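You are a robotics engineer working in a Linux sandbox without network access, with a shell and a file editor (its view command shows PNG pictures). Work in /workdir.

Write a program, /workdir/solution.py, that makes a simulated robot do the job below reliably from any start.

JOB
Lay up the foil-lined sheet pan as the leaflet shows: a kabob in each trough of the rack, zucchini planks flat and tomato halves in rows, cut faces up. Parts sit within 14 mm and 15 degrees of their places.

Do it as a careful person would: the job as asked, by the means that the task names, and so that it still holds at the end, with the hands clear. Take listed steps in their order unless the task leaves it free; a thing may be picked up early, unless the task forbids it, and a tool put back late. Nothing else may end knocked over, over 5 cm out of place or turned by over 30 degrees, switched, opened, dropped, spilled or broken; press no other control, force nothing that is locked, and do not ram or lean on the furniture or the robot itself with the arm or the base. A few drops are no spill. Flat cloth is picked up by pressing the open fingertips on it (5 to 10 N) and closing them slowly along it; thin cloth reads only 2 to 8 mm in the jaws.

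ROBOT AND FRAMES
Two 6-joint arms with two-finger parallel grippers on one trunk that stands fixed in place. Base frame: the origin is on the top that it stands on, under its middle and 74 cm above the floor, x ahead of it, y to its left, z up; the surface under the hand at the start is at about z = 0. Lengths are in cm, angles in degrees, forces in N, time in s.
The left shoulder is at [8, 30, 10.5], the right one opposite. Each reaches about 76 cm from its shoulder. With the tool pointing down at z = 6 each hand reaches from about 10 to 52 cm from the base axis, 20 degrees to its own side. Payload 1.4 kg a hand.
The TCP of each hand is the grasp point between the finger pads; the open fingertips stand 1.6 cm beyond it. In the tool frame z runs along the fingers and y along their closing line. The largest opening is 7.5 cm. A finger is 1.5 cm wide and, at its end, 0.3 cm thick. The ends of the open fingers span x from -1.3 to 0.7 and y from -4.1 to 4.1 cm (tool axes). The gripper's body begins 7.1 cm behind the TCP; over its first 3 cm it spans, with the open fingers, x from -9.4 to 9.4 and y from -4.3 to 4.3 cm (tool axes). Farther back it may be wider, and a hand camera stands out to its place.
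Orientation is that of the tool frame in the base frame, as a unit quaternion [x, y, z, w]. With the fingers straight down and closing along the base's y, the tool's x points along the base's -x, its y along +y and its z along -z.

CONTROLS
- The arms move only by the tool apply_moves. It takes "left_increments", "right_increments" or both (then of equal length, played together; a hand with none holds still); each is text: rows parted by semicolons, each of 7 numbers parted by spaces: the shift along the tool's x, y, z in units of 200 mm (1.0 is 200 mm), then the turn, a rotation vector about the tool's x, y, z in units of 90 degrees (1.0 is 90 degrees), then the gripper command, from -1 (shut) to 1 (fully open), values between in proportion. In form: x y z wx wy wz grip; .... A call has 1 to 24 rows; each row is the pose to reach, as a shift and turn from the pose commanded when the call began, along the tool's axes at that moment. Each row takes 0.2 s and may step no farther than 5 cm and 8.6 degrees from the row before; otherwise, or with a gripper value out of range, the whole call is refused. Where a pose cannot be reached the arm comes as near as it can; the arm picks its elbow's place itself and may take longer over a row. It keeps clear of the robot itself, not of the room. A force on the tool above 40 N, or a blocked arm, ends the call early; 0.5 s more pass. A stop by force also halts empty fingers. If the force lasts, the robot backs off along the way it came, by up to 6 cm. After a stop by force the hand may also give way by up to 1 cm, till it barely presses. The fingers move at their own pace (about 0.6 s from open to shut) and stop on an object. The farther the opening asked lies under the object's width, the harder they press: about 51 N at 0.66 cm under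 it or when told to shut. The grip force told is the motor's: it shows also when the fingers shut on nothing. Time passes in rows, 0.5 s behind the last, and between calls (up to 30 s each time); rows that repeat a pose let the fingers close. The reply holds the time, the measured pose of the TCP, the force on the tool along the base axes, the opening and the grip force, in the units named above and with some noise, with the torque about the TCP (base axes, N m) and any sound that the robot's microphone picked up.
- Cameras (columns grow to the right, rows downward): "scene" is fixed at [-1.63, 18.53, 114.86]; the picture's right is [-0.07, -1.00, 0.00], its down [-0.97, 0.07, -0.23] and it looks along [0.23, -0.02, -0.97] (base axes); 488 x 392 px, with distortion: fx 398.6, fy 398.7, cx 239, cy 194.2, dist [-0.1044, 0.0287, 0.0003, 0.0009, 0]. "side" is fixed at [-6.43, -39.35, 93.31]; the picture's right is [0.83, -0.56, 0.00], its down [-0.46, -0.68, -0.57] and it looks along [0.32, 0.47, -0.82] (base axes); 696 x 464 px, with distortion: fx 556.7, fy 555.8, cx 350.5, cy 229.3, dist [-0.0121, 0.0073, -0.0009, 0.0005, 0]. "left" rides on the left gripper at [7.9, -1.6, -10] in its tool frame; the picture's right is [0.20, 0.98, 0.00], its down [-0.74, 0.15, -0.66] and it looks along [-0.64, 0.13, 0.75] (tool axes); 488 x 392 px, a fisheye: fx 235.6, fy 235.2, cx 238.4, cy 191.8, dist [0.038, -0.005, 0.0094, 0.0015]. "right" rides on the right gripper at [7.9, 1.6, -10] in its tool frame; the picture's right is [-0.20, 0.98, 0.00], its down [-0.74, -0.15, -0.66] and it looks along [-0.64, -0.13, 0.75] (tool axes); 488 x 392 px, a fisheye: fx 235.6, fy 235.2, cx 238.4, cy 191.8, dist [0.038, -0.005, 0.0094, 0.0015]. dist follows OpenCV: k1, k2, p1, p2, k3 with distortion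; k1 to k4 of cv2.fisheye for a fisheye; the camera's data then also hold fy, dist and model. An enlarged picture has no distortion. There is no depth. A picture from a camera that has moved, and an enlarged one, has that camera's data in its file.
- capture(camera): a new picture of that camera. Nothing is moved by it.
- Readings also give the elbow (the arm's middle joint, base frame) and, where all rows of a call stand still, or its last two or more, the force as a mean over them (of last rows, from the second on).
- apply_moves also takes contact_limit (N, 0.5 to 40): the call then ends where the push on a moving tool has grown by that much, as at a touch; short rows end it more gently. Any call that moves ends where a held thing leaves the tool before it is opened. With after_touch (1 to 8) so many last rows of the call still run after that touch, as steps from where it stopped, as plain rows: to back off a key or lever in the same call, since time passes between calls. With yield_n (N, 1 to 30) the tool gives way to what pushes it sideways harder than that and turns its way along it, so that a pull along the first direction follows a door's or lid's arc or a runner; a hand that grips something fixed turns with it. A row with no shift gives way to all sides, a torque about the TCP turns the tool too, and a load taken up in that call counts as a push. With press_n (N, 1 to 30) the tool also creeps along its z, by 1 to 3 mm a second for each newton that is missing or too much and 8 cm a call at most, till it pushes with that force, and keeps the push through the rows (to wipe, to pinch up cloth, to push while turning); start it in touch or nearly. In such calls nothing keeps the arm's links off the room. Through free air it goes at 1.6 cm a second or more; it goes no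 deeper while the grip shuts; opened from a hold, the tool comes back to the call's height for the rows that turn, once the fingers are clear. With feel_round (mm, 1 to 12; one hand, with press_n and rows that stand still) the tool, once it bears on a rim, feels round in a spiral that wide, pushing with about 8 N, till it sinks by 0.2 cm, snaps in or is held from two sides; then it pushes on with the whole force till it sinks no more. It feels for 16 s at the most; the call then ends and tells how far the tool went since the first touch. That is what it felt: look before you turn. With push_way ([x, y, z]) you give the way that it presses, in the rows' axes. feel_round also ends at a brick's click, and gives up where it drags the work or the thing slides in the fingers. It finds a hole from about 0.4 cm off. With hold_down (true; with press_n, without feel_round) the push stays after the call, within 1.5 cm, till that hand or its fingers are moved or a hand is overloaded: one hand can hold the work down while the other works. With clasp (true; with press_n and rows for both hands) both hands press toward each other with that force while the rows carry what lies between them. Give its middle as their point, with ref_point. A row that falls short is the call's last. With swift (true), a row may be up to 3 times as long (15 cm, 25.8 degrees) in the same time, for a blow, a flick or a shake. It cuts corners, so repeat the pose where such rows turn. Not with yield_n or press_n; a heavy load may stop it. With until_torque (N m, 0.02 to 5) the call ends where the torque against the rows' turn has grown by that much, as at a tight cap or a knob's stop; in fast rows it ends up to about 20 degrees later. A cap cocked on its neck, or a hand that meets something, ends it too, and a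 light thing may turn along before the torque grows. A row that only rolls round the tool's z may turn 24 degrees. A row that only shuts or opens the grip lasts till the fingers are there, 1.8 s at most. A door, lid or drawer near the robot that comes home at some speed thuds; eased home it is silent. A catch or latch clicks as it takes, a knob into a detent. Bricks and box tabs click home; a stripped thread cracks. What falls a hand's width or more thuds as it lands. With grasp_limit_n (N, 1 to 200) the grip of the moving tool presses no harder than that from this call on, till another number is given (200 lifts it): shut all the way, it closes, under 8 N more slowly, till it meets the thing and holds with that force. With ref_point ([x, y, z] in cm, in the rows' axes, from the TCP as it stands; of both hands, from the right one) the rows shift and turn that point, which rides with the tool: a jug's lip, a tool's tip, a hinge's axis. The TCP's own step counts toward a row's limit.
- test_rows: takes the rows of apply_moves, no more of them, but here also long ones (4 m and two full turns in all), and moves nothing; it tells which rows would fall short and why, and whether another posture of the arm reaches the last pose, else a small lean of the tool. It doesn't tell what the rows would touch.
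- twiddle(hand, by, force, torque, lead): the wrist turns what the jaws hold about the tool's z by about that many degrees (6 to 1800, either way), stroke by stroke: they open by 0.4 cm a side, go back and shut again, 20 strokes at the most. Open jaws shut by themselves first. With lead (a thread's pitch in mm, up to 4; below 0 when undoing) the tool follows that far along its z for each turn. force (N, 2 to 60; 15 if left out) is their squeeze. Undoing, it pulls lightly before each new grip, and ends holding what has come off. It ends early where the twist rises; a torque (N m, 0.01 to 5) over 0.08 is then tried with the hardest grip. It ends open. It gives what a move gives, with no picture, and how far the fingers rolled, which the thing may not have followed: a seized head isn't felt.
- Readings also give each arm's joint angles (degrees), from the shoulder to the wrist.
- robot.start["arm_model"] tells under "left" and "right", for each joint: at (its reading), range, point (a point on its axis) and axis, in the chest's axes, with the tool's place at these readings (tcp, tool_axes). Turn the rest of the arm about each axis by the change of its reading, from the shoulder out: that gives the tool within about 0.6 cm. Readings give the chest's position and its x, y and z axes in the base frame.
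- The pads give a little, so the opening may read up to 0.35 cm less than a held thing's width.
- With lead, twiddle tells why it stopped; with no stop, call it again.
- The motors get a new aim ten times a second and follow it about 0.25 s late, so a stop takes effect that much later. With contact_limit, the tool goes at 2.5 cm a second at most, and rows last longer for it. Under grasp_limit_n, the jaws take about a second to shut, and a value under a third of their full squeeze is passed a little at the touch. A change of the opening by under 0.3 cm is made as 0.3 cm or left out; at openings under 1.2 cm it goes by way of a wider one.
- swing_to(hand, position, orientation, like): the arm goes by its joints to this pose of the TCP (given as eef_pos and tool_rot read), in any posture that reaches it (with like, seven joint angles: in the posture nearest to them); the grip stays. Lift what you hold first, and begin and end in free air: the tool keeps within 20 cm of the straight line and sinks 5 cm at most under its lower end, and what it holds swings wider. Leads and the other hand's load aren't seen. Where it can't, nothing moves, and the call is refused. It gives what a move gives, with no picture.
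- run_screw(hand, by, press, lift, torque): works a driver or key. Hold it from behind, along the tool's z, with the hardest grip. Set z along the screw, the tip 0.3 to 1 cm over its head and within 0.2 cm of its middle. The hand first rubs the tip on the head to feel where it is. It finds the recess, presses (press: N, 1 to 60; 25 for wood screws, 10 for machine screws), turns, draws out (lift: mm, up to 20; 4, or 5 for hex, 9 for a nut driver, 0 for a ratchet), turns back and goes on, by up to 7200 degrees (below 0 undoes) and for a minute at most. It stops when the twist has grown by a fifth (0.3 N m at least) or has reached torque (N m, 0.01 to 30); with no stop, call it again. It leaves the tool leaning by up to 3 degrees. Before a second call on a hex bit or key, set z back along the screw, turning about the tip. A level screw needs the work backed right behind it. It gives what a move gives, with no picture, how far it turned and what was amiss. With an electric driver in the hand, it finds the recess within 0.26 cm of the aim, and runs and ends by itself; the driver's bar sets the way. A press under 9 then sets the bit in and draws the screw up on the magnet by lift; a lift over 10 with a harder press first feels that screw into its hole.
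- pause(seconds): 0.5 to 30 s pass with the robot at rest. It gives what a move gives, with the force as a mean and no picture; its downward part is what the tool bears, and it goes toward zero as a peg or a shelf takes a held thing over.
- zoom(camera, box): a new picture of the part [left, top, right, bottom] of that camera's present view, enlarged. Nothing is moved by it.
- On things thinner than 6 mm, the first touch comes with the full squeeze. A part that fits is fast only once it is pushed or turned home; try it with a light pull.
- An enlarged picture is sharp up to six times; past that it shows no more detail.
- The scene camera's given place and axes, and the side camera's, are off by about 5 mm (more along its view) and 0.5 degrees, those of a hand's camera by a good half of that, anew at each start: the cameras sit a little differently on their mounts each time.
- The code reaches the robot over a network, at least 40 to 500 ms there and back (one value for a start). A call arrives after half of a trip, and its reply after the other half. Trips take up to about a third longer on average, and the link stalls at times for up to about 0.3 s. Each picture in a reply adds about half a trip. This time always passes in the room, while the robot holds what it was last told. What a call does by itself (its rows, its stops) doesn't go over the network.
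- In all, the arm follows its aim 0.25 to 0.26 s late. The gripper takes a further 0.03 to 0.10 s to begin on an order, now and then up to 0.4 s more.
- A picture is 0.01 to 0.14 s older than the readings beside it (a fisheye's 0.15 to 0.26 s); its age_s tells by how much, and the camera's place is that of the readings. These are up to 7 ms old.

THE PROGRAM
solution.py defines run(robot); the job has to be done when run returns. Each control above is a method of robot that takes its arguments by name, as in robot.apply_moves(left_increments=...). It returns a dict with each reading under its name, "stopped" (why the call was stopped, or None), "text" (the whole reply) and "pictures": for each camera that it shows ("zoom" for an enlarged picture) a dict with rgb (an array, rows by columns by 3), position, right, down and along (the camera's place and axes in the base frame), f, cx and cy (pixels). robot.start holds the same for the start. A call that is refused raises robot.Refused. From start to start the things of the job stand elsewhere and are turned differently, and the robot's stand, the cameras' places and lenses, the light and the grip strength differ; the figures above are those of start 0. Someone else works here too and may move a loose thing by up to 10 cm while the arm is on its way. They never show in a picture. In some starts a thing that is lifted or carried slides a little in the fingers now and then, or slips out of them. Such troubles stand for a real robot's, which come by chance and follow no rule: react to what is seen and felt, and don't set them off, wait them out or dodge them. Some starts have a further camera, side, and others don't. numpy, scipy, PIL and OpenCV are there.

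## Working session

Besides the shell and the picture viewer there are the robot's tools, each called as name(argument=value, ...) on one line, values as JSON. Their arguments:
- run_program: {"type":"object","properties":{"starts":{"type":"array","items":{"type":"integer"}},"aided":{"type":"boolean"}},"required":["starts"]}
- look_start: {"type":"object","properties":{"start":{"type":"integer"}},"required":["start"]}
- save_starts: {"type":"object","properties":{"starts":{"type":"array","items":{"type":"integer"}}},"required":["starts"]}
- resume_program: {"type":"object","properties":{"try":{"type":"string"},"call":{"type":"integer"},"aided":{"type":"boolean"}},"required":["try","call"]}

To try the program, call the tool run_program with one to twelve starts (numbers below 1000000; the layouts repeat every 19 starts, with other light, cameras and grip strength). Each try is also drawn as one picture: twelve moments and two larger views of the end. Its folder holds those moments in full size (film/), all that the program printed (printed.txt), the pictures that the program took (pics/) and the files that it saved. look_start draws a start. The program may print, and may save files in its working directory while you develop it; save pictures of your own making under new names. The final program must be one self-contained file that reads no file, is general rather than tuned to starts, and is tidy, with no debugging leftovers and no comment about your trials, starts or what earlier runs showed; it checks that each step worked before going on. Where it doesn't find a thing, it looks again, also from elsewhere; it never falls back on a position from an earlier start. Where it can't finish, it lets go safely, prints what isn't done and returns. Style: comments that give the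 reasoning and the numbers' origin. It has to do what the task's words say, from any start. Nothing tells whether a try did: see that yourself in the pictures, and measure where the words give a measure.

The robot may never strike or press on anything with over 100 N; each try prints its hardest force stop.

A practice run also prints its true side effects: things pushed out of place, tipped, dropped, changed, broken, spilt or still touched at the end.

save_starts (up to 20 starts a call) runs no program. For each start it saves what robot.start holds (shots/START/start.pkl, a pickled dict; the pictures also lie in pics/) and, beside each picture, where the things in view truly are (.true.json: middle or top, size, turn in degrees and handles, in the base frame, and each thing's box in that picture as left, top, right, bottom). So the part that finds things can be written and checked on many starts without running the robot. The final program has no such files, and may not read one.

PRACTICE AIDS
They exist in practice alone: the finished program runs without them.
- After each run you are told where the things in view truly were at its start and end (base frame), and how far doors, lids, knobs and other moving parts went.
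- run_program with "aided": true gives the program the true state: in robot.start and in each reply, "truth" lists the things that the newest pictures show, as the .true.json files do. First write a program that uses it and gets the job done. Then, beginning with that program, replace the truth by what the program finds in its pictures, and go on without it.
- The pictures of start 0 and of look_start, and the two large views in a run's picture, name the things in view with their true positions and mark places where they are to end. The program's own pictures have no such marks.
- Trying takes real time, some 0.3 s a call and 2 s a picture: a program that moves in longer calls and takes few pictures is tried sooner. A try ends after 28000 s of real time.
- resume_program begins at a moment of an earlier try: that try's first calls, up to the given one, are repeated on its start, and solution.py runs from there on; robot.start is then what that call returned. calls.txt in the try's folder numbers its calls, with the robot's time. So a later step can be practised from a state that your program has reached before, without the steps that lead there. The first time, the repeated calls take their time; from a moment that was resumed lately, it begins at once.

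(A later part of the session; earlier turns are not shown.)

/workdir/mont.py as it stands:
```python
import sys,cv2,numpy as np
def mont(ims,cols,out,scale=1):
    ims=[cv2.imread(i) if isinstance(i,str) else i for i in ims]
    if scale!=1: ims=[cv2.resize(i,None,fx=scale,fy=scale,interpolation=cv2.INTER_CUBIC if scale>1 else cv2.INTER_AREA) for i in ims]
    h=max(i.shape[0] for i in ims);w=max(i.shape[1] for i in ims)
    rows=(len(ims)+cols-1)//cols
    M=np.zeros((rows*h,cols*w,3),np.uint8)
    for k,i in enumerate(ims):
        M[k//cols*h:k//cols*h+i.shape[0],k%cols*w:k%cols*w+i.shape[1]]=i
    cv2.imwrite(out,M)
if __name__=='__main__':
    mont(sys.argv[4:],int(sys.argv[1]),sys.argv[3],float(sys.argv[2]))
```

```bash
cd /workdir && grep -v -e survey -e ' rack \[' runs/020_start3/log.txt | cut -c1-330 | sed -n 1,150p
```

```text
  26  13   locate left m [-0.15 -1.05  0.24 -1.99  2.12  2.72] score 131.4 sd 1.16
  31  15   locate left m [ 0.43 -0.37 -0.21  0.09 -0.04  0.18] score 127.53 sd 0.37
  37  17   locate left m [ 0.05 -0.11  0.17 -1.   -0.24  0.02] score 109.41 sd 0.32
  42  19   locate left m [-0.    0.13  0.18 -0.37  0.16 -0.24] score 33.55 sd 0.28
  58  23   locate right m [ 0.66 -0.71 -0.27  1.31  0.82  1.62] score 105.69 sd 1.18
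  63  25   locate right m [ 0.06 -0.47 -0.01  1.14  0.4   0.54] score 90.2 sd 0.36
  67  27   locate right m [ 0.07  0.38  0.29 -0.26  0.02 -0.2 ] score 99.43 sd 0.28
  72  29   locate right m [-0.05 -0.03  0.1  -0.04  0.19 -0.23] score 95.71 sd 0.27
  91  40   locate left m [-0.12  0.02 -0.05  0.17  0.19 -0.08] score 74.91 sd 0.23
  96  43   at [ 0.05 -0.06  0.09] F [0.9, 0.9, 1.0]
  97  44   at [-0.    0.03  0.01] F [0.6, 0.1, 0.5]
 100  46 shut 3.31 48.9
 111  51   locate left m [ 0.02 -0.05  0.18 -0.34 -0.02  0.32] score 15.24 sd 0.26
 111  51   pan support (np.float64(0.5430984490060806), np.float64(0.19791666666666666))
 115  53   at [-0.   -0.03  0.02] F [1.9, -1.9, -1.5]
 118  55   at [ 0.02  0.02 -0.01] F [2.8, -0.6, -1.1]
 119  56 opened 4.03
 133  67 MOVE kabob [43.7  27.1   1.95] -1.46 -> [46.01  5.45  2.9 ] left [0.  0.  0.  0.  0.9] lean 0.0 skew 0 4.3 0.24 0.81
 150  71   locate left m [-0.01  0.16 -0.16 -0.2   0.22  0.08] score 105.94 sd 0.21
 150  71   seen kabob [43.63 27.08  1.98] m [-0.07 -0.02  0.03 -0.02 -0.18 -0.35] support 0.8
 156  75   at [-0.04  0.05 -0.06] F [-1.0, 0.4, 0.3]
 159  77   at [-0.    0.04 -0.04] F [-0.2, -0.3, 0.9]
 161  78   STOPPED stopped in row 1 (left hand): the held thing left the tool; the commanded pose is now the measured one idth: 7.49 | right_gripper_force: 0.0 | right_joint angles: [-123.3, -0.3, 0.0, 103.4, 77.7, 89.0, 0.8] | right_elbow: [5.01, -31.6, 36.9] | left joints allow a turn about the tool's z of: [120.0, -110.0] | c
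 164  80 opened 3.34
 175  91 MOVE kabob [43.72 27.12  1.95] -1.84 -> [46.02  5.42  2.9 ] left [0.  0.  0.  0.  0.9] lean 0.0 skew 0 4.3 0.24 0.81
 192  95   locate left m [ 0.01  0.1  -0.13 -0.01  0.12  0.06] score 93.54 sd 0.2
 192  95   seen kabob [43.69 27.11  1.89] m [-0.03 -0.02 -0.06 -0.01 -0.06 -0.33] support 0.71
 195  97   at [ 0.07 -0.03 -0.02] F [-0.2, 0.0, 1.5]
 198  99   at [0.03 0.04 0.01] F [-2.0, 0.3, -0.4]
 200 100 shut 2.89 0.4
 204 103 shut 2.74 13.1
 205 104   STOPPED stopped in row 5 (left hand): the held thing left the tool; the commanded pose is now the measured one idth: 7.49 | right_gripper_force: 0.1 | right_joint angles: [-123.2, -0.2, 0.0, 103.4, 77.7, 89.0, 0.8] | right_elbow: [5.01, -31.6, 36.9] | left joints allow a turn about the tool's z of: [120.0, -110.0] | c
 209 107 opened 3.34
 220 118 MOVE kabob [42.77 21.74  1.95] 174.03 -> [46.02  5.44  2.9 ] left [0.  0.  0.  0.  0.6] lean -8.0 skew 0 4.3 1.02 0.78
 237 122   locate left m [-0.   -0.05 -0.09 -0.2  -0.16  0.23] score 110.79 sd 0.19
 237 122   seen kabob [42.7  21.73  1.97] m [-0.07 -0.    0.02  0.02 -0.12 -0.02] support 0.8
 241 124   at [ 0.01 -0.08  0.07] F [0.1, -0.2, 0.6]
 243 125   at [0.03 0.   0.06] F [0.4, -0.3, 1.4]
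 244 126 shut 3.0 11.8
 246 128   seen kabob [ 0.25 -0.16  0.98] m [-0.06  0.02  0.08 -0.69  0.23  0.84] support 0.74
 256 131   seen kabob [ 0.27 -0.2   1.05] m [ 0.03 -0.03  0.06  0.2  -1.63  0.04] support 0.71
 256 131   locate left m [ 0.28  0.16  0.02 -0.17  0.55 -0.36] score 39.31 sd 0.23
 256 131   pan support (np.float64(0.4572724644715735), np.float64(0.375))
 260 133   at [ 0.15  0.03 -0.09] F [1.0, -0.9, -0.9]
 264 136   at [-0.12  0.13 -0.01] F [0.5, 0.2, -0.7]
 265 137 opened 3.69
 278 148 MOVE kabob [43.92 27.16  1.95] -2.21 -> [41.29  5.48  2.9 ] left [10.   0.   0.   0.   0.9] lean 0.0 skew 0 4.3 0.35 0.29
 294 152   locate left m [ 0.09 -0.03 -0.1   0.19 -0.05  0.16] score 75.5 sd 0.19
 294 152   seen kabob [43.84 27.12  1.86] m [-0.08 -0.04 -0.09  0.02  0.16 -0.86] support 0.7
 298 154   at [ 0.04  0.02 -0.01] F [0.4, 0.4, 0.0]
 300 155   at [ 0.   -0.01  0.  ] F [0.5, -0.4, 0.3]
 301 156 shut 2.89 1.0
 305 159 shut 2.74 13.5
 307 161   seen kabob [ 0.26 -0.23  0.61] m [-0.   -0.04  0.16  0.45  1.62  0.87] support 0.64
 317 164   seen kabob [ 0.27 -0.19  0.67] m [ 0.01  0.04  0.06  0.14 -0.93 -0.21] support 0.68
 317 164   locate left m [ 0.17  0.18  0.08 -0.31  0.34  0.24] score 58.17 sd 0.2
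 317 164   pan support (np.float64(0.4418796321291848), np.float64(0.4895833333333333))
 321 166   at [ 0.01 -0.01  0.07] F [-1.3, 0.5, -0.3]
 322 167   at [ 0.07 -0.05  0.  ] F [1.2, -0.6, 0.2]
 323 168 opened 3.46
 336 179 MOVE kabob [43.44 32.53  1.95] 174.21 -> [36.57  5.53  2.9 ] left [0.  0.  0.  0.  0.9] lean 0.0 skew 0 5.1 0.0 0.0
 351 183   locate left m [-0.04  0.07 -0.04  0.26  0.1   0.12] score 60.79 sd 0.19
 351 183   seen kabob [43.38 32.54  1.95] m [-0.06  0.01  0.   -0.06 -0.21 -0.22] support 0.78
 355 185   at [-0.07 -0.02 -0.01] F [-0.3, 0.0, 0.8]
 357 186   at [-0.02  0.05 -0.09] F [0.8, -0.9, -0.3]
 358 187 shut 2.96 10.6
 360 189   seen kabob [ 0.25 -0.2   0.64] m [-0.15 -0.01  0.15  0.27  0.01  0.96] support 0.65
 369 192   seen kabob [ 0.31 -0.18  0.6 ] m [ 0.06  0.02 -0.04  0.13 -0.77  0.02] support 0.67
 369 192   locate left m [-0.03  0.1   0.18 -0.29  0.01  0.01] score 69.92 sd 0.19
 369 192   pan support (np.float64(0.523875146425521), np.float64(0.5104166666666666))
 373 194   at [-0.01  0.05  0.03] F [-0.4, 0.9, -1.3]
 376 196   at [ 0.02 -0.04  0.04] F [0.5, -1.1, -1.1]
 377 197 opened 3.65
 390 208 MOVE kabob [41.09 49.47  1.55] 114.2 -> [31.86  5.54  2.9 ] left [0.  0.  0.  0.  0.9] lean 0.0 skew 0 5.1 0.0 0.0
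 403 211   locate left m [-0.01  0.08  0.2  -0.1   0.46  0.02] score 31.06 sd 0.25
 403 211   seen kabob [41.15 49.37  1.61] m [ 0.06 -0.1   0.06  0.48  0.19  0.7 ] support 0.76
 408 214   at [ 0.08  0.06 -0.05] F [0.5, -0.4, 0.3]
 409 215   at [-0.06 -0.   -0.06] F [0.9, 0.8, -0.6]
 411 216   STOPPED stopped in row 1 (left hand): the held thing left the tool; the commanded pose is now the measured one width: 7.49 | right_gripper_force: 0.1 | right_joint angles: [-123.1, -0.2, 0.0, 103.4, 77.7, 89.1, 0.8] | right_elbow: [5.01, -31.6, 36.9] | left joints allow a turn about the tool's z of: [210.0, -30.0] | c
 414 218 opened 3.65
 423 228 MOVE kabob [41.06 49.47  1.55] 113.57 -> [31.86  5.57  2.9 ] left [0.  0.  0.  0.  0.9] lean 0.0 skew 0 5.1 0.0 0.0
 436 231   locate left m [-0.1   0.06  0.11 -0.2   0.49 -0.12] score -1.52 sd 0.21
 436 231   seen kabob [41.06 49.47  1.55] m [0. 0. 0. 0. 0. 0.] support 0.0
 440 234 opened 5.81
 448 244 MOVE kabob [48.28 46.53  1.55] 109.7 -> [31.87  5.58  2.9 ] left [0.  0.  0.  0.  0.6] lean 0.0 skew 0 5.1 0.45 0.45
 464 248   locate left m [ 0.08 -0.03  0.12 -0.19  0.51 -0.14] score 38.42 sd 0.22
 464 248   seen kabob [48.29 46.5   1.57] m [ 0.02 -0.03  0.02 -0.02 -0.01 -0.  ] support 0.8
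 467 250   at [ 0.04 -0.01  0.06] F [0.0, -0.5, 1.2]
 471 253   at [-0.02 -0.03  0.02] F [-0.4, -0.7, 0.0]
 474 254   STOPPED stopped in row 1 (left hand): the held thing left the tool; the commanded pose is now the measured one _width: 7.49 | right_gripper_force: 0.1 | right_joint angles: [-123.1, -0.3, 0.0, 103.4, 77.7, 89.1, 0.8] | right_elbow: [5.01, -31.6, 36.9] | left joints allow a turn about the tool's z of: [80.0, -30.0] | c
 478 257 opened 3.65
 489 268 MOVE kabob [48.24 46.51  1.55] 109.8 -> [31.86  5.59  2.9 ] left [10.   0.   0.   0.   0.6] lean 0.0 skew 0 5.1 0.56 0.56
 504 272   locate left m [-0.01  0.09 -0.05 -0.24  0.62  0.03] score 37.19 sd 0.2
 504 272   seen kabob [48.23 46.55  1.48] m [-0.01  0.04 -0.07 -0.1  -0.02 -0.1 ] support 0.77
 508 274   at [0.01 0.13 0.1 ] F [0.3, -0.7, 1.0]
 510 276   at [ 0.01  0.   -0.06] F [-0.5, 0.1, 0.4]
 512 277 shut 2.89 0.4
 516 280 shut 2.74 12.4
 518 282   seen kabob [ 0.13 -0.18  0.73] m [-0.09  0.01  0.12  0.4  -1.68  1.07] support 0.77
 535 286   seen kabob [ 0.15 -0.18  0.79] m [ 0.02 -0.    0.06  0.44 -0.15  0.61] support 0.72
 535 286   locate left m [-0.15  0.    0.1  -0.59 -0.07  0.1 ] score 93.36 sd 0.19
 535 286   pan support (np.float64(0.6096072766156011), np.float64(0.53125))
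 540 289   at [ 0.01 -0.04  0.03] F [-0.6, 0.2, 0.2]
 542 290   at [-0.02 -0.02  0.05] F [-0.8, 0.2, -0.6]
 543 291 opened 3.42
 556 302 MOVE plank [ 48.75 -27.64   1.3 ] 85.34 -> [46.17 -6.39  1.3 ] right [10.  0.  0.  0.  1.] lean 0.0 skew 0 5.7 0.11 0.11
 576 306   locate right m [ 0.03 -0.17  0.16  1.09 -0.23 -0.08] score 78.45 sd 0.25
 576 306   seen plank [ 48.71 -27.68   1.44] m [-0.05 -0.04  0.14  0.42 -0.35 -0.51] support 0.84
 582 310   at [0.01 0.06 0.05] F [1.6, -0.6, 0.1]
 585 312   at [ 0.01  0.09 -0.02] F [-1.1, 1.1, -0.1]
 586 313   STOPPED stopped in row 1 (right hand): the held thing left the tool; the commanded pose is now the measured one h: 3.31 | right_gripper_force: 44.8 | right_joint angles: [2.8, 39.3, 0.0, 73.3, 66.7, 77.6, -83.5] | right_elbow: [24.72, -29.09, 30.89] | right joints allow a turn about the tool's z of: [210.0, -30.0] | c
 589 315 opened 4.03
 603 326 MOVE plank [ 48.72 -27.64   1.3 ] 85.31 -> [46.17 -6.39  1.3 ] right [10.  0.  0.  0.  1.] lean 0.0 skew 0 5.7 0.11 0.11
 623 330   locate right m [-0.01 -0.03  0.11  0.92 -0.24  0.01] score 80.33 sd 0.21
 623 330   seen plank [ 48.67 -27.69   1.41] m [-0.04 -0.05  0.11  0.22 -0.31 -0.56] support 0.86
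 626 332   at [ 0.1  -0.05  0.04] F [-0.4, 0.4, 0.4]
 628 333   at [ 0.05 -0.05 -0.05] F [-0.6, 0.4, 0.2]
 630 334   STOPPED stopped in row 1 (right hand): the held thing left the tool; the commanded pose is now the measured one dth: 3.31 | right_gripper_force: 44.9 | right_joint angles: [2.6, 39.2, 0.0, 73.9, 66.1, 77.3, -83.5] | right_elbow: [24.71, -29.2, 31.0] | right joints allow a turn about the tool's z of: [210.0, -30.0] | c
 632 336 opened 4.03
 647 347 MOVE plank [ 33.33 -26.85   1.3 ] 32.09 -> [46.17 -6.38  1.3 ] right [10.  0.  0.  0.  1.] lean -0.0 skew 0 5.7 0.11 0.11
 664 351   locate right m [ 0.04  0.01 -0.24 -0.48 -0.28 -0.07] score 121.26 sd 0.21
 664 351   seen plank [ 33.21 -26.96   1.45] m [-0.12 -0.11  0.15 -0.08 -0.52  0.22] support 0.84
 667 353   at [0.07 0.01 0.05] F [-0.1, -0.9, 0.8]
 670 355   at [ 0.05 -0.04 -0.06] F [1.5, 1.0, -0.3]
 672 356 shut 3.53 9.5
 674 358   seen plank [0.17 0.02 1.34] m [-0.08  0.    0.05 -0.55  0.36  0.71] support 0.76
 680 360   seen plank [0.17 0.05 1.36] m [ 0.    0.03  0.02 -0.52  0.25 -0.61] support 0.86
 680 360   locate right m [-0.13  0.12  0.1  -0.23 -0.04 -0.4 ] score 37.25 sd 0.25
 680 360   pan support (np.float64(0.28714016868513353), np.float64(0.4166666666666667))
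 685 363   at [0.12 0.1  0.07] F [-1.7, -0.8, -2.1]
 689 366   at [ 0.1  -0.02  0.14] F [-1.6, -0.5, -1.0]
 690 367 opened 4.22
 704 378 MOVE plank [ 42.1 -28.4   1.3] 91.6 -> [41.34 -6.3   1.3 ] right [0. 0. 0. 0. 1.] lean 0.0 skew 0 5.7 0.0 0.6
 724 382   locate right m [-0.07 -0.12 -0.02 -0.11 -0.09 -0.04] score 69.27 sd 0.2
 724 382   seen plank [ 42.13 -28.46   1.41] m [ 0.03 -0.06  0.11  0.08 -0.2   0.06] support 0.83
 728 384   at [-0.03  0.01 -0.04] F [0.9, -0.4, 0.6]
 732 387   at [ 0.09  0.07 -0.01] F [-0.4, 0.2, -0.4]
 733 388   STOPPED stopped in row 1 (right hand): the held thing left the tool; the commanded pose is now the measured one th: 3.27 | right_gripper_force: 42.7 | right_joint angles: [7.1, 25.1, 0.0, 96.9, 58.5, 88.1, -86.1] | right_elbow: [19.09, -28.4, 34.41] | right joints allow a turn about the tool's z of: [210.0, -30.0] | c
 736 390 opened 3.99
 750 401 MOVE plank [ 42.13 -28.4    1.3 ] 91.49 -> [41.34 -6.26  1.3 ] right [0. 0. 0. 0. 1.] lean 0.0 skew 0 5.7 0.0 0.6
 769 405   locate right m [-0.05 -0.09 -0.01 -0.11 -0.05 -0.07] score 69.26 sd 0.19
 769 405   seen plank [ 42.15 -28.46   1.39] m [ 0.02 -0.05  0.09  0.07 -0.2   0.09] support 0.85
 773 407   at [-0.02  0.09 -0.01] F [0.6, -0.6, 1.0]
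 774 408   at [ 0.04 -0.03  0.03] F [-0.5, 0.1, 1.2]
 776 409   STOPPED stopped in row 1 (right hand): the held thing left the tool; the commanded pose is now the measured one idth: 3.46 | right_gripper_force: 9.1 | right_joint angles: [7.1, 25.4, 0.0, 96.6, 58.8, 88.4, -86.0] | right_elbow: [19.2, -28.31, 34.3] | right joints allow a turn about the tool's z of: [210.0, -30.0] | c
 778 411 opened 4.18
 792 422 MOVE plank [ 42.12 -28.4    1.3 ] 91.45 -> [41.34 -6.28  1.3 ] right [10.  0.  0.  0.  1.] lean 0.0 skew 0 5.7 0.11 0.71
 811 426   locate right m [-0.03 -0.02 -0.03 -0.22  0.13  0.11] score 81.79 sd 0.19
 811 426   seen plank [ 42.13 -28.45   1.38] m [ 0.01 -0.05  0.08  0.29  0.   -0.01] support 0.89
 815 428   at [-0.11 -0.08 -0.1 ] F [-0.3, -0.3, 0.6]
```

```bash
cd /workdir && ls runs/020_start3 | grep -v jpg; sed -n 76,81p runs/020_start3/calls.txt | cut -c1-400; sed -n 311,316p runs/020_start3/calls.txt | cut -c1-400; grep -h -e 'shut' -e STOPPED -e opened -e MOVE runs/020_start3/log.txt | sed -e 's/the commanded pose.*right_gripper_force/ /' -e 's/right_joint.*//' | cut -c1-150 | sed -n 60,200p
```

```text
calls.txt
film
film.png
log.txt
pics
printed.txt
racks.pkl
rec.pkl
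solution.py
truth.pkl
76 158.1 s apply_moves
77 159.4 s apply_moves
78 161.1 s apply_moves
79 162.4 s apply_moves
80 164.0 s apply_moves
81 165.9 s apply_moves
311 584.1 s apply_moves
312 585.3 s apply_moves
313 586.7 s apply_moves
314 587.9 s apply_moves
315 589.2 s apply_moves
316 591.1 s apply_moves
 970 509 opened 4.03
 984 520 MOVE plank [ 48.93 -27.62   1.3 ] 83.15 -> [36.5  -6.17  1.3 ] right [18.  0.  0.  0.  1.] lean 0.0 skew 0 5.7 0.48 0.96
1011 529   STOPPED stopped in row 1 (right hand): the held thing left the tool;  : 44.3 | 
1014 531 opened 4.03
1028 542 MOVE plank [ 48.97 -27.63   1.3 ] 83.22 -> [36.5  -6.19  1.3 ] right [10.    0.    0.    0.    0.75] lean 0.0 skew 0 5.7 0.49 1.09
1054 550   STOPPED stopped in row 1 (right hand): the held thing left the tool;  : 42.4 | 
1056 552 opened 3.99
1071 563 MOVE plank [ 48.98 -27.62   1.3 ] 83.22 -> [36.5  -6.16  1.3 ] right [0.  0.  0.  0.  0.5] lean 0.0 skew 0 5.7 0.75 1.35
1100 574   STOPPED stopped in row 1 (right hand): the held thing left the tool;  : 42.3 | 
1102 575   STOPPED stopped in row 2 (right hand): the force on the tool changed by as much as was asked; the commanded pose now lies on the row's line
1103 576 opened 3.99
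1117 587 MOVE plank [ 49.08 -27.64   1.3 ] 83.2 -> [36.5 -6.2  1.3] right [ 0. -7.  0.  0.  1.] lean -7.0 skew 0 5.7 1.07 1.2
1143 595   STOPPED stopped in row 1 (right hand): the held thing left the tool;  : 42.6 | 
1146 597 opened 3.99
1160 608 MOVE plank [10.71 -6.86  0.9 ] 108.17 -> [36.5  -6.18  1.3 ] right [31.  0.  0.  0.  1.] lean 0.0 skew 0 5.7 1.13 1.67
1186 616   STOPPED stopped in row 1 (right hand): the held thing left the tool;  : 45.5 | 
1189 618 opened 4.03
1203 629 MOVE plank [10.63 -6.85  0.9 ] 108.24 -> [36.5  -6.19  1.3 ] right [36.  0.  0.  0.  1.] lean 0.0 skew 0 5.7 1.57 2.12
1229 637   STOPPED stopped in row 1 (right hand): the held thing left the tool;  : 45.3 | 
1232 639 opened 4.03
1247 650 MOVE plank [10.48 -6.84  0.9 ] 107.68 -> [36.49 -6.2   1.3 ] right [36.    0.    0.    0.    0.75] lean 0.0 skew 0 5.7 1.94 2.42
1273 658   STOPPED stopped in row 1 (right hand): the held thing left the tool;  : 9.4 | 
1276 660 opened 4.18
1290 671 MOVE plank [10.34 -6.87  0.9 ] 107.67 -> [14.  -5.   0.9] left [ 0.   -7.    0.    0.    0.75] lean -7.0 skew 0 5.7 1.98 0.98
1318 681   STOPPED stopped in row 1 (left hand): the held thing left the tool;  : 0.1 | 
1321 683 opened 3.99
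1333 694 MOVE plank [10.46 -6.95  0.9 ] 107.91 -> [36.5  -6.15  1.3 ] right [25.   7.   0.   0.   0.5] lean 7.0 skew 0 5.7 2.05 2.58
1361 703   STOPPED stopped in row 1 (right hand): the held thing left the tool;  : 9.5 | 
1363 704   STOPPED stopped in row 2 (right hand): the force on the tool changed by as much as was asked; the commanded pose now lies on the row's line
1364 705 opened 4.14
1378 716 MOVE plank [10.45 -6.95  0.9 ] 108.07 -> [14.  -2.5  0.9] right [31.    0.    0.    0.    0.75] lean 0.0 skew 0 5.7 1.47 1.44
1404 724 shut 3.53 5.4
1416 732 opened 4.26
1430 743 MOVE plank [13.98 -2.7   0.9 ] 89.59 -> [36.5  -6.19  1.3 ] right [0. 0. 0. 0. 1.] lean 0.0 skew 0 5.7 0.0 0.6
1454 751 shut 3.57 6.4
1471 761 opened 4.26
1484 772 MOVE plank [ 49.1  -27.63   1.3 ] 82.7 -> [31.67 -6.09  1.3 ] right [0. 0. 0. 0. 1.] lean 0.0 skew 0 4.9 0.24 0.6
1514 783 shut 3.57 5.4
1516 784   STOPPED stopped in row 6 (right hand): the held thing left the tool;  : 0.1 | 
1520 787 opened 4.07
1533 798 MOVE plank [ 49.39 -27.64   1.3 ] 82.76 -> [31.67 -6.07  1.3 ] right [0. 0. 0. 0. 1.] lean 0.0 skew 0 4.9 0.48 0.6
1560 807   STOPPED stopped in row 1 (right hand): the held thing left the tool;  : 43.8 | 
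1563 809 opened 4.03
1577 820 MOVE plank [ 49.39 -27.64   1.3 ] 82.77 -> [31.67 -6.07  1.3 ] right [-10.   0.   0.   0.   1.] lean 0.0 skew 0 4.9 0.71 0.85
1597 827   STOPPED stopped in row 1 (right hand): the held thing left the tool;  : 44.2 | 
1600 829 opened 4.03
1609 839 MOVE plank [ 49.45 -27.64   1.3 ] 82.69 -> [31.67 -6.04  1.3 ] right [-10.     0.     0.     0.     0.75] lean 0.0 skew 0 4.9 0.73 1.09
1636 848   STOPPED stopped in row 1 (right hand): the held thing left the tool;  : 43.4 | 
1639 850 opened 4.03
1653 861 MOVE plank [ 49.5  -27.66   1.3 ] 82.3 -> [31.67 -6.09  1.3 ] right [0.  0.  0.  0.  0.5] lean 0.0 skew 0 5.7 0.75 1.35
1680 870   STOPPED stopped in row 1 (right hand): the held thing left the tool;  : 42.7 | 
1682 872 opened 3.99
1696 883 MOVE plank [ 49.43 -27.64   1.3 ] 82.06 -> [31.67 -6.08  1.3 ] right [18.  0.  0.  0.  1.] lean 0.0 skew 0 4.3 1.09 1.19
1723 892 shut 3.57 5.6
1738 900 opened 4.29
1751 911 MOVE tomato [ 30.28 -38.68   1.55] -0.02 -> [ 45.24 -14.51   1.55] right [0.  0.  0.  0.  1.2] lean 0.0 skew 0 6.6 0.0 0.0
1778 920   STOPPED stopped in row 1 (right hand): the held thing left the tool;  : 4.5 | 
1780 922 opened 5.13
1791 933 MOVE tomato [ 30.28 -38.68   1.55] -0.03 -> [ 45.23 -14.51   1.55] right [0.  0.  0.  0.  1.2] lean 0.0 skew 0 6.6 0.0 0.0
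1816 941   STOPPED stopped in row 1 (right hand): the held thing left the tool;  : 4.0 | 
1818 943 opened 5.17
1829 954 MOVE tomato [ 30.29 -38.72   1.55] -0.0 -> [ 45.24 -14.53   1.55] right [10.   0.   0.   0.   1.2] lean 0.0 skew 0 6.6 0.11 0.11
1854 962   STOPPED stopped in row 1 (right hand): the held thing left the tool;  : 3.5 | 
1857 964 opened 5.21
1866 974 MOVE tomato [ 29.56 -46.21   1.26] -0.13 -> [ 45.23 -14.54   1.55] right [0.  0.  0.  0.  1.2] lean 0.0 skew 0 6.6 0.0 0.0
1890 983   STOPPED stopped in row 1 (right hand): the held thing left the tool;  : 4.3 | 
1893 985 opened 5.17
1900 995 MOVE tomato [ 30.29 -38.75   1.55] 0.02 -> [ 45.23 -14.55   1.55] right [-20.    0.    0.    0.    1.2] lean 0.0 skew 0 6.6 0.44 0.44
1928 1004   STOPPED stopped in row 1 (right hand): the held thing left the tool;  : 2.9 | 
1930 1006 opened 5.21
1941 1017 MOVE tomato [ 29.63 -46.23   1.26] -0.23 -> [ 45.24 -14.52   1.55] right [-10.    0.    0.    0.    1.2] lean 0.0 skew 0 6.6 0.11 0.11
1963 1024   STOPPED stopped in row 1 (right hand): the held thing left the tool;  : 4.3 | 
1965 1026 opened 5.17
1972 1036 MOVE tomato [ 30.25 -38.68   1.55] 0.01 -> [ 45.23 -14.53   1.55] right [-10.    0.    0.    0.    0.9] lean 0.0 skew 0 6.6 0.56 0.56
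2000 1045   STOPPED stopped in row 1 (right hand): the held thing left the tool;  : 3.2 | 
2002 1047 opened 5.21
2013 1058 MOVE tomato [ 58.51 -29.64   1.15] 0.01 -> [ 45.23 -14.5    1.55] right [-30.    0.    0.    0.    1.2] lean 0.0 skew 0 6.6 1.1 1.0
2044 1070   STOPPED stopped in row 1 (right hand): the held thing left the tool;  : 4.6 | 
2046 1072 opened 5.13
```

```bash
cd /workdir && for s in 1 4; do echo == $s; grep -h -e 'shut' -e STOPPED -e opened -e MOVE runs/020_start$s/log.txt | sed -e 's/the commanded pose.*right_gripper_force/ /' -e 's/right_joint.*//' | cut -c1-170 ; done
```

```text
== 1
  78  39 MOVE rack [26.94 38.1   1.81] 2.65 -> [34.99 15.87  1.7 ] left [0.   0.   0.   2.36 1.  ] lean 0.0 skew 0 4.26 0.0 0.0
  99  47 shut 3.33 33.7
 117  56 opened 4.03
 129  67 MOVE kabob [41.06 30.75  1.95] 0.75 -> [41.74 15.38  2.9 ] left [0.  0.  0.  0.  0.9] lean -8.0 skew 0 5.1 0.6 0.0
 155  78 shut 3.03 8.2
 174  88 opened 3.74
 186  99 MOVE kabob [39.47 42.57  1.95] 2.4 -> [37.02 15.71  2.9 ] left [10.   0.   0.   0.   0.9] lean 0.0 skew 0 5.1 0.11 0.29
 210 109 shut 3.0 6.3
 213 110   STOPPED stopped in row 6 (left hand): the held thing left the tool;  : 0.0 | 
 216 113 opened 3.59
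 224 123 MOVE kabob [39.22 42.77  1.95] 2.77 -> [37.02 15.62  2.9 ] left [0.  0.  0.  0.  0.9] lean 0.0 skew 0 5.1 0.0 0.0
 244 130 shut 3.0 7.0
 261 139 opened 3.7
 271 150 MOVE kabob [32.82 53.84  1.55] 2.92 -> [32.31 15.9   2.9 ] left [0.  0.  0.  0.  0.9] lean 0.0 skew 0 5.1 0.0 0.0
 293 159 shut 3.0 5.9
 312 169 opened 3.7
 324 180 MOVE kabob [59.37 43.81  1.55] 155.02 -> [27.68 16.2   2.9 ] left [25.   0.   0.   0.   0.9] lean 0.0 skew 0 5.1 0.71 1.63
 351 192 shut 3.0 6.6
 369 201 opened 3.7
 382 212 MOVE plank [ 37.77 -18.97   1.3 ] 91.52 -> [41.57  3.45  1.3 ] right [18.  0.  0.  0.  1.] lean 0.0 skew 0 5.7 0.36 0.36
 408 220 shut 3.59 4.8
 422 229 opened 4.29
 437 240 MOVE plank [ 31.2  -18.13   1.3 ] 88.27 -> [36.74  3.68  1.3 ] right [10.  0.  0.  0.  1.] lean 0.0 skew 0 5.7 0.11 0.74
 462 249 shut 3.55 5.4
 477 258 opened 4.25
 491 269 MOVE plank [ 24.57 -18.92   1.3 ] 92.32 -> [31.91  3.96  1.3 ] right [0. 0. 0. 0. 1.] lean 0.0 skew 0 5.7 0.0 0.6
 514 277 shut 3.55 5.1
 529 286 opened 4.25
 543 297 MOVE plank [ 44.37 -18.17   1.3 ] 86.6 -> [27.08  4.2   1.3 ] right [0. 0. 0. 0. 1.] lean 0.0 skew 0 4.9 0.69 0.6
 570 307 shut 3.55 5.4
 587 318 opened 4.25
 601 329 MOVE tomato [ 34.1  -30.88   1.55] 0.31 -> [40.36 -4.69  1.55] right [0.  0.  0.  0.  1.2] lean 0.0 skew 0 6.6 0.0 0.0
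 627 338   STOPPED stopped in row 1 (right hand): the held thing left the tool;  : 3.5 | 
 630 340 opened 5.22
 642 351 MOVE tomato [ 34.16 -30.95   1.55] 0.35 -> [40.37 -4.68  1.55] right [0.  0.  0.  0.  1.2] lean 0.0 skew 0 6.6 0.0 0.0
 669 361 shut 4.55 2.6
 685 370 opened 5.25
 697 381 MOVE kabob [27.65 16.25  2.5 ] 87.42 -> [21.5  17.5   1.55] left [0.  0.  0.  0.  0.9] lean 0.0 skew 0 4.3 1.04 0.0
 728 391 shut 3.03 6.6
 736 397   STOPPED stopped in row 4 (left hand): the force on the tool changed by as much as was asked; the commanded pose now lies on the row's line, as far along as the
 748 405 opened 3.74
 760 416 MOVE tomato [40.24 -4.81  1.55] -0.14 -> [ 51.5  -20.     1.15] right [0.  0.  0.  0.  1.2] lean 0.0 skew 0 6.0 0.29 0.0
 792 426 shut 4.55 2.8
 808 436   STOPPED stopped in row 2 (right hand): the force on the tool changed by as much as was asked; the commanded pose now lies on the row's line, as far along as th
 809 437 opened 5.25
 825 449 MOVE kabob [27.59 16.22  2.5 ] 87.05 -> [21.5  15.    1.55] left [0.  0.  0.  0.  0.9] lean 0.0 skew 0 4.3 1.04 0.0
 854 459 shut 3.0 6.2
 863 465   STOPPED stopped in row 4 (left hand): the force on the tool changed by as much as was asked; the commanded pose now lies on the row's line, as far along as the
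 875 474 opened 3.7
 888 485 MOVE kabob [32.41 15.86  2.5 ] 87.88 -> [21.5  15.    1.55] left [0.  0.  0.  0.  0.9] lean 0.0 skew 0 4.3 1.04 0.0
 914 493 shut 3.03 7.2
 931 505 opened 3.7
 943 516 MOVE kabob [21.2  14.7   1.55] 88.14 -> [33.25 15.9   2.9 ] left [0.  0.  0.  0.  0.3] lean 28.0 skew 0 3.7 6.11 0.9
 983 525 shut 3.0 6.3
 997 534 opened 3.7
1009 545 MOVE tomato [ 51.37 -20.08   1.15] -0.08 -> [41.16 -4.78  1.55] right [10.   0.   0.   0.   1.2] lean 0.0 skew 0 6.6 0.11 0.11
1035 554   STOPPED stopped in row 1 (right hand): the held thing left the tool;  : 3.2 | 
1037 556 opened 5.22
1048 567 MOVE tomato [ 51.43 -19.95   1.15] -0.07 -> [41.14 -4.81  1.55] right [10.   0.   0.   0.   1.2] lean 0.0 skew 0 6.6 0.11 0.11
1073 576 shut 4.55 3.1
1090 586 opened 5.25
1102 597 MOVE tomato [ 26.01 -29.22   1.55] -0.02 -> [34.66 -4.37  1.55] right [0.  0.  0.  0.  1.2] lean 0.0 skew 0 6.6 0.0 0.0
1122 604 shut 4.51 3.4
1139 614 opened 5.22
1151 625 MOVE tomato [ 58.16 -23.51   1.15] -0.14 -> [27.9  -4.08  1.55] right [18.   0.   0.   0.   1.2] lean 0.0 skew 0 6.6 0.38 0.36
1176 635 shut 4.55 2.7
1198 648 opened 5.25
== 4
  77  39 MOVE rack [32.39 34.    1.82] 0.0 -> [36.75 10.98  1.7 ] left [0.   0.   0.   2.36 1.  ] lean 0.0 skew 0 4.26 0.0 0.0
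  98  49 shut 3.34 33.0
 100  50   STOPPED stopped in row 6 (left hand): the held thing left the tool;  : 0.0 | 
 104  53 opened 3.6
 112  63 MOVE rack [32.76 34.07  1.7 ] 0.61 -> [36.76 10.99  1.7 ] left [0.   0.   0.   2.36 1.  ] lean 0.0 skew 0 4.26 0.0 0.0
 133  73 shut 3.34 33.6
 150  82 opened 4.04
 162  93 MOVE kabob [46.16 25.93  1.95] -2.13 -> [43.75 11.14  2.9 ] left [0.  0.  0.  0.  0.9] lean -8.0 skew 0 5.1 0.6 0.0
 186 103 shut 3.04 6.8
 205 113 opened 3.7
 217 124 MOVE kabob [46.98 33.13  1.95] 8.5 -> [39.04 10.89  2.9 ] left [0.  0.  0.  0.  0.9] lean 0.0 skew 0 5.1 0.0 0.0
 244 137 shut 3.0 5.4
 246 138   STOPPED stopped in row 4 (left hand): the held thing left the tool;  : 0.1 | 
 250 141 opened 3.6
 258 151 MOVE kabob [47.11 33.09  1.95] 8.34 -> [39.03 10.96  2.9 ] left [0.  0.  0.  0.  0.9] lean 0.0 skew 0 5.1 0.0 0.0
 281 160 shut 3.0 5.5
 298 169 opened 3.7
 310 180 MOVE kabob [46.76 42.11  1.95] 1.6 -> [34.31 10.68  2.9 ] left [0.  0.  0.  0.  0.9] lean 8.0 skew 0 5.1 0.51 0.0
 331 189 shut 3.04 7.1
 348 198 opened 3.73
 360 209 MOVE kabob [54.11 53.62  1.55] 11.75 -> [29.61 10.41  2.9 ] left [25.   0.   0.   0.   0.9] lean 0.0 skew 0 5.1 0.69 1.03
 380 217 shut 3.0 5.6
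 399 226 opened 3.7
 412 237 MOVE plank [ 42.67 -24.62   1.3 ] 92.0 -> [44.7  -0.77  1.3 ] right [18.  0.  0.  0.  1.] lean 0.0 skew 0 5.7 0.36 0.36
 437 246 shut 3.58 4.3
 453 256 opened 4.28
 467 267 MOVE plank [44.51 -0.82  1.3 ] 93.23 -> [19.   2.5  0.9] left [18.  0.  0.  0.  1.] lean 0.0 skew 0 4.9 0.6 0.36
 496 278 shut 3.58 4.3
 510 286 opened 4.27
 523 297 MOVE plank [ 36.   -23.74   1.34] 88.84 -> [44.69 -0.76  1.3 ] right [18.  0.  0.  0.  1.] lean 0.0 skew 0 5.7 0.36 0.36
 547 305 shut 3.58 5.5
 562 315 opened 4.27
 576 326 MOVE plank [44.44 -0.85  1.3 ] 93.06 -> [ 39.  -25.    1.3] right [18.  0.  0.  0.  1.] lean 0.0 skew 0 4.9 0.6 0.36
 603 335 shut 3.56 5.3
 620 344 opened 4.26
 630 355 MOVE plank [ 39.13 -24.96   1.3 ] 0.54 -> [44.7  -0.76  1.3 ] right [18.  0.  0.  0.  1.] lean 0.0 skew 0 5.7 0.36 0.36
 651 363 shut 3.56 4.8
 668 372 opened 4.26
 682 383 MOVE plank [18.97  2.28  0.9 ] 89.67 -> [39.87 -1.02  1.3 ] right [10.   0.   0.   0.   0.5] lean 0.0 skew 0 5.7 0.86 1.71
 706 391 shut 3.55 4.5
 722 400 opened 4.25
 736 411 MOVE plank [18.52 -9.29  0.9 ] 100.41 -> [35.04 -1.27  1.3 ] left [0. 0. 0. 0. 1.] lean 0.0 skew 0 5.7 0.0 0.6
 760 419 shut 3.56 5.2
 774 428 opened 4.26
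 786 439 MOVE plank [ 49.28 -23.81   1.3 ] 85.99 -> [30.22 -1.53  1.3 ] right [0. 0. 0. 0. 1.] lean 0.0 skew 0 4.9 0.59 0.6
 810 448 shut 3.58 4.6
 824 456 opened 4.28
 838 467 MOVE tomato [ 28.42 -20.64   1.58] -0.03 -> [44.37 -8.94  1.55] right [0.  0.  0.  0.  1.2] lean 0.0 skew 0 6.6 0.03 0.0
 858 474 shut 4.54 2.8
 878 485 opened 5.22
 891 496 MOVE tomato [ 31.   -35.53   1.55] -0.09 -> [37.89 -9.28  1.55] right [0.  0.  0.  0.  1.2] lean 0.0 skew 0 6.6 0.0 0.0
 912 504 shut 4.55 2.5
 929 514 opened 5.26
 941 525 MOVE tomato [ 43.13 -47.47   1.15] -0.17 -> [31.39 -9.62  1.55] right [0.  0.  0.  0.  1.2] lean 0.0 skew 0 6.6 0.0 0.0
 965 534 shut 4.56 3.5
 982 543 opened 5.26
```

```bash
cd /workdir && awk '$2>=326 && $2<=450' runs/020_start1/log.txt | sed -e 's/the commanded pose.*right_gripper_force/ /' -e 's/right_joint.*//' | cut -c1-420; ls runs/020_start1/*_survey.jpg | tr '\n' ' '
```

```text
 601 329 rack [34.8  15.83  1.7 ] 87.25 match 2.57 truth [([34.6, 15.7, 1.7], -93.0)]
 601 329 survey kab(27.6 16.3 87) kab(41.7 15.3 86) kab(32.3 15.9 87) kab(37.1 15.6 88) lea(52.1 6.4 -1) pan(34.5 7.4 -3) pla(27.3 4.0 88) pla(31.9 3.9 88) pla(41.5 3.3 87) pla(36.7 3.7 88) pla(34.2 -23.7 89) pla(33.5 38.8 92) rac(34.8 15.8 87) tom(26.0 -29.2 0) tom(34.1 -30.9 0) tom(58.2 -23.5 0)
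 601 329 MOVE tomato [ 34.1  -30.88   1.55] 0.31 -> [40.36 -4.69  1.55] right [0.  0.  0.  0.  1.2] lean 0.0 skew 0 6.6 0.0 0.0
 619 333   locate right m [-0.02 -0.19 -0.04  0.42 -0.08  0.02] score 55.34 sd 0.19
 619 333   seen tomato [ 34.07 -30.91   1.59] m [-0.04 -0.03  0.04 -0.02 -0.   -0.11] support 0.9
 624 336   at [ 0.05  0.02 -0.03] F [-0.2, -0.8, 0.2]
 626 337   at [-0.02 -0.03  0.08] F [-0.5, 0.6, 0.1]
 627 338   STOPPED stopped in row 1 (right hand): the held thing left the tool;  : 3.5 | 
 630 340 opened 5.22
 642 351 rack [34.79 15.81  1.7 ] 86.98 match 2.56 truth [([34.6, 15.7, 1.7], -93.0)]
 642 351 survey kab(27.6 16.3 87) kab(41.7 15.3 86) kab(32.3 15.9 87) kab(37.1 15.6 87) lea(52.1 6.4 -1) pan(34.5 7.4 -3) pla(27.3 4.0 88) pla(31.9 3.9 88) pla(41.5 3.3 87) pla(36.7 3.7 88) pla(34.2 -23.7 89) pla(33.5 38.8 92) rac(34.8 15.8 86) tom(26.0 -29.2 0) tom(34.2 -30.9 0) tom(58.2 -23.5 0)
 642 351 MOVE tomato [ 34.16 -30.95   1.55] 0.35 -> [40.37 -4.68  1.55] right [0.  0.  0.  0.  1.2] lean 0.0 skew 0 6.6 0.0 0.0
 660 355   locate right m [-0.02 -0.09 -0.05  0.47 -0.14 -0.02] score 56.45 sd 0.19
 660 355   seen tomato [ 34.13 -30.97   1.58] m [-0.03 -0.02  0.03 -0.06  0.06  0.03] support 0.89
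 665 358   at [ 0.01  0.03 -0.07] F [-1.0, 0.0, 0.4]
 668 360   at [ 0.1  -0.01 -0.03] F [-0.1, 0.3, -0.9]
 669 361 shut 4.55 2.6
 671 363   seen tomato [-0.31 -0.06  1.08] m [-0.07 -0.02  0.07  0.32  2.48 -0.  ] support 0.89
 677 365   seen tomato [-0.29 -0.11  1.07] m [ 0.04 -0.03 -0.    1.39 -2.17 -0.1 ] support 0.78
 677 365   locate right m [-0.02 -0.   -0.04 -0.34  0.32 -0.23] score 55.64 sd 0.19
 677 365   pan support (np.float64(0.204724724089954), np.float64(0.5625))
 681 367   at [-0.06 -0.    0.12] F [0.9, 0.7, -0.4]
 683 369   at [ 0.02  0.05 -0.03] F [0.9, 0.1, 0.0]
 685 370 opened 5.25
 697 381 rack [34.9  15.78  1.3 ] 87.27 match 2.56 truth [([34.6, 15.7, 1.7], -93.0)]
 697 381 survey kab(41.8 15.3 86) kab(27.6 16.3 87) kab(32.4 15.8 87) kab(37.2 15.5 88) lea(52.1 6.4 -1) pan(32.4 -17.6 -2) pla(27.4 4.0 88) pla(32.0 3.8 88) pla(41.2 3.4 81) pla(36.8 3.6 88) pla(33.5 38.8 92) pla(66.3 15.7 88) rac(34.9 15.8 87) tom(26.0 -29.2 0) tom(58.2 -23.5 0) tom(40.3 -4.9 0)
 697 381 MOVE kabob [27.65 16.25  2.5 ] 87.42 -> [21.5  17.5   1.55] left [0.  0.  0.  0.  0.9] lean 0.0 skew 0 4.3 1.04 0.0
 719 385   locate left m [ 0.01  0.05  0.25 -0.17  0.16 -0.26] score 57.85 sd 0.19
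 719 385   seen kabob [27.69 16.36  2.58] m [ 0.04  0.11  0.08 -0.35  0.02 -0.97] support 0.69
 724 388   at [ 0.07 -0.01  0.1 ] F [0.0, -0.2, 0.5]
 726 390   at [-0.03  0.1  -0.  ] F [-1.2, 1.3, -1.6]
 728 391 shut 3.03 6.6
 730 393   seen kabob [ 0.18 -0.06  0.82] m [ 0.01 -0.04  0.07  0.14  3.7  -0.38] support 0.71
 733 395   seen kabob [ 0.18 -0.05  0.97] m [-0.01  0.02  0.14 -0.18  1.69 -1.04] support 0.72
 733 395   locate left m [-0.2  -0.01  0.18 -0.26 -0.68 -0.11] score 44.93 sd 0.19
 733 395   pan support (np.float64(0.0), np.float64(0.0))
 736 397   STOPPED stopped in row 4 (left hand): the force on the tool changed by as much as was asked; the commanded pose now lies on the row's line, as far along as the tool got -124.4, -1.7, 0.0, 105.1, 77.4, 91.3, 2.8] | right_elbow: [5.29, -31.01, 36.89] | left joints allow a turn about the tool's z of: [70.0, -180.0] | chest position: [0.0, 0.01, 10.51] | chest axes: [[1.0, 0.0, 0.0], [0.0, 1.0, 0.0], [0.0, 0.0
 739 399   seen kabob [ 0.17 -0.08  0.9 ] m [-0.01 -0.02  0.07 -0.1   0.35 -0.33] support 0.66
 739 399   locate left m [-0.08  0.06  0.23 -0.11 -0.18 -0.07] score 48.01 sd 0.19
 739 399   pan support (np.float64(0.0), np.float64(0.0))
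 744 402   at [ 0.15 -0.05  0.05] F [-1.2, 0.1, 0.0]
 747 404   at [0.07 0.06 0.  ] F [1.3, -0.8, 0.7]
 748 405 opened 3.74
 760 416 rack [34.9  15.77  1.3 ] 87.1 match 2.59 truth [([34.6, 15.7, 1.7], -93.0)]
 760 416 survey kab(41.8 15.3 86) kab(27.6 16.2 87) kab(32.5 15.9 87) kab(37.2 15.5 88) lea(52.1 6.5 -1) pan(32.6 -17.7 -3) pla(27.4 4.0 88) pla(32.0 3.8 88) pla(41.2 3.4 82) pla(36.8 3.6 88) pla(33.5 38.8 92) pla(66.3 15.7 88) rac(34.9 15.8 87) tom(26.0 -29.2 0) tom(58.2 -23.5 0) tom(40.2 -4.8 0 q0.57)
 760 416 MOVE tomato [40.24 -4.81  1.55] -0.14 -> [ 51.5  -20.     1.15] right [0.  0.  0.  0.  1.2] lean 0.0 skew 0 6.0 0.29 0.0
 783 420   locate right m [ 0.25  0.03  0.17  0.39  0.12 -0.33] score -14.9 sd 0.19
 783 420   seen tomato [40.5  -4.63  1.61] m [ 0.26  0.18  0.06  0.18 -0.02  0.09] support 0.61
 789 424   at [0.06 0.04 0.03] F [-1.6, -0.8, 0.0]
 790 425   at [-0.01 -0.05 -0.03] F [0.5, 0.2, 0.9]
 792 426 shut 4.55 2.8
 793 428   seen tomato [-0.24 -0.08  1.11] m [ 0.08 -0.04  0.08  0.37  1.17  0.01] support 0.63
 799 430   seen tomato [-0.3  -0.07  1.13] m [-0.05  0.01  0.02  0.49 -0.62 -0.05] support 0.8
 799 430   locate right m [-0.09  0.02  0.09 -0.04 -0.81 -0.  ] score 5.66 sd 0.2
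 799 430   pan support (np.float64(0.14902507904770768), np.float64(0.3541666666666667))
 804 433   at [-0.02 -0.04 -0.14] F [0.8, 0.4, -0.6]
 808 436   STOPPED stopped in row 2 (right hand): the force on the tool changed by as much as was asked; the commanded pose now lies on the row's line, as far along as the tool got 7.5, 43.0, 0.0, 67.6, 69.2, 91.3, -100.6] | right_elbow: [25.08, -24.0, 29.8] | right joints allow a turn about the tool's z of: [220.0, -10.0] | chest position: [0.0, 0.01, 10.51] | chest axes: [[1.0, 0.0, 0.0], [0.0, 1.0, 0.0], [0.0, 0.0
 808 436   at [-0.1  -0.06  0.23] F [-0.2, -0.5, 2.9]
 809 437 opened 5.25
 825 449 rack [34.9  15.77  1.3 ] 87.01 match 2.6 truth [([34.6, 15.7, 1.7], -93.0)]
 825 449 survey kab(41.8 15.3 86) kab(27.6 16.2 87) kab(32.4 15.8 87) kab(37.2 15.5 88) lea(52.1 6.4 -1) pan(32.6 -17.8 -4) pla(27.4 4.0 88) pla(32.0 3.8 89) pla(41.7 3.2 87) pla(36.8 3.6 88) pla(33.5 38.8 92) pla(66.3 15.7 88) rac(34.9 15.8 87) tom(26.0 -29.2 0) tom(58.2 -23.5 0) tom(51.4 -20.1 0)
 825 449 MOVE kabob [27.59 16.22  2.5 ] 87.05 -> [21.5  15.    1.55] left [0.  0.  0.  0.  0.9] lean 0.0 skew 0 4.3 1.04 0.0
runs/020_start1/011_survey.jpg runs/020_start1/039_survey.jpg runs/020_start1/067_survey.jpg runs/020_start1/099_survey.jpg runs/020_start1/123_survey.jpg runs/020_start1/150_survey.jpg runs/020_start1/180_survey.jpg runs/020_start1/212_survey.jpg runs/020_start1/240_survey.jpg runs/020_start1/269_survey.jpg runs/020_start1/297_survey.jpg runs/020_start1/329_survey.jpg runs/020_start1/351_survey.jpg runs/020_start1/381_survey.jpg runs/020_start1/416_survey.jpg runs/020_start1/449_survey.jpg runs/020_start1/485_survey.jpg runs/020_start1/516_survey.jpg runs/020_start1/545_survey.jpg runs/020_start1/567_survey.jpg runs/020_start1/597_survey.jpg runs/020_start1/625_survey.jpg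 runs/020_start1/659_survey.jpg 
```

```bash
cd /workdir && python3 mont.py 2 0.9 v/m.png runs/020_start1/351_survey.jpg runs/020_start1/381_survey.jpg
```

```text
(no output)
```

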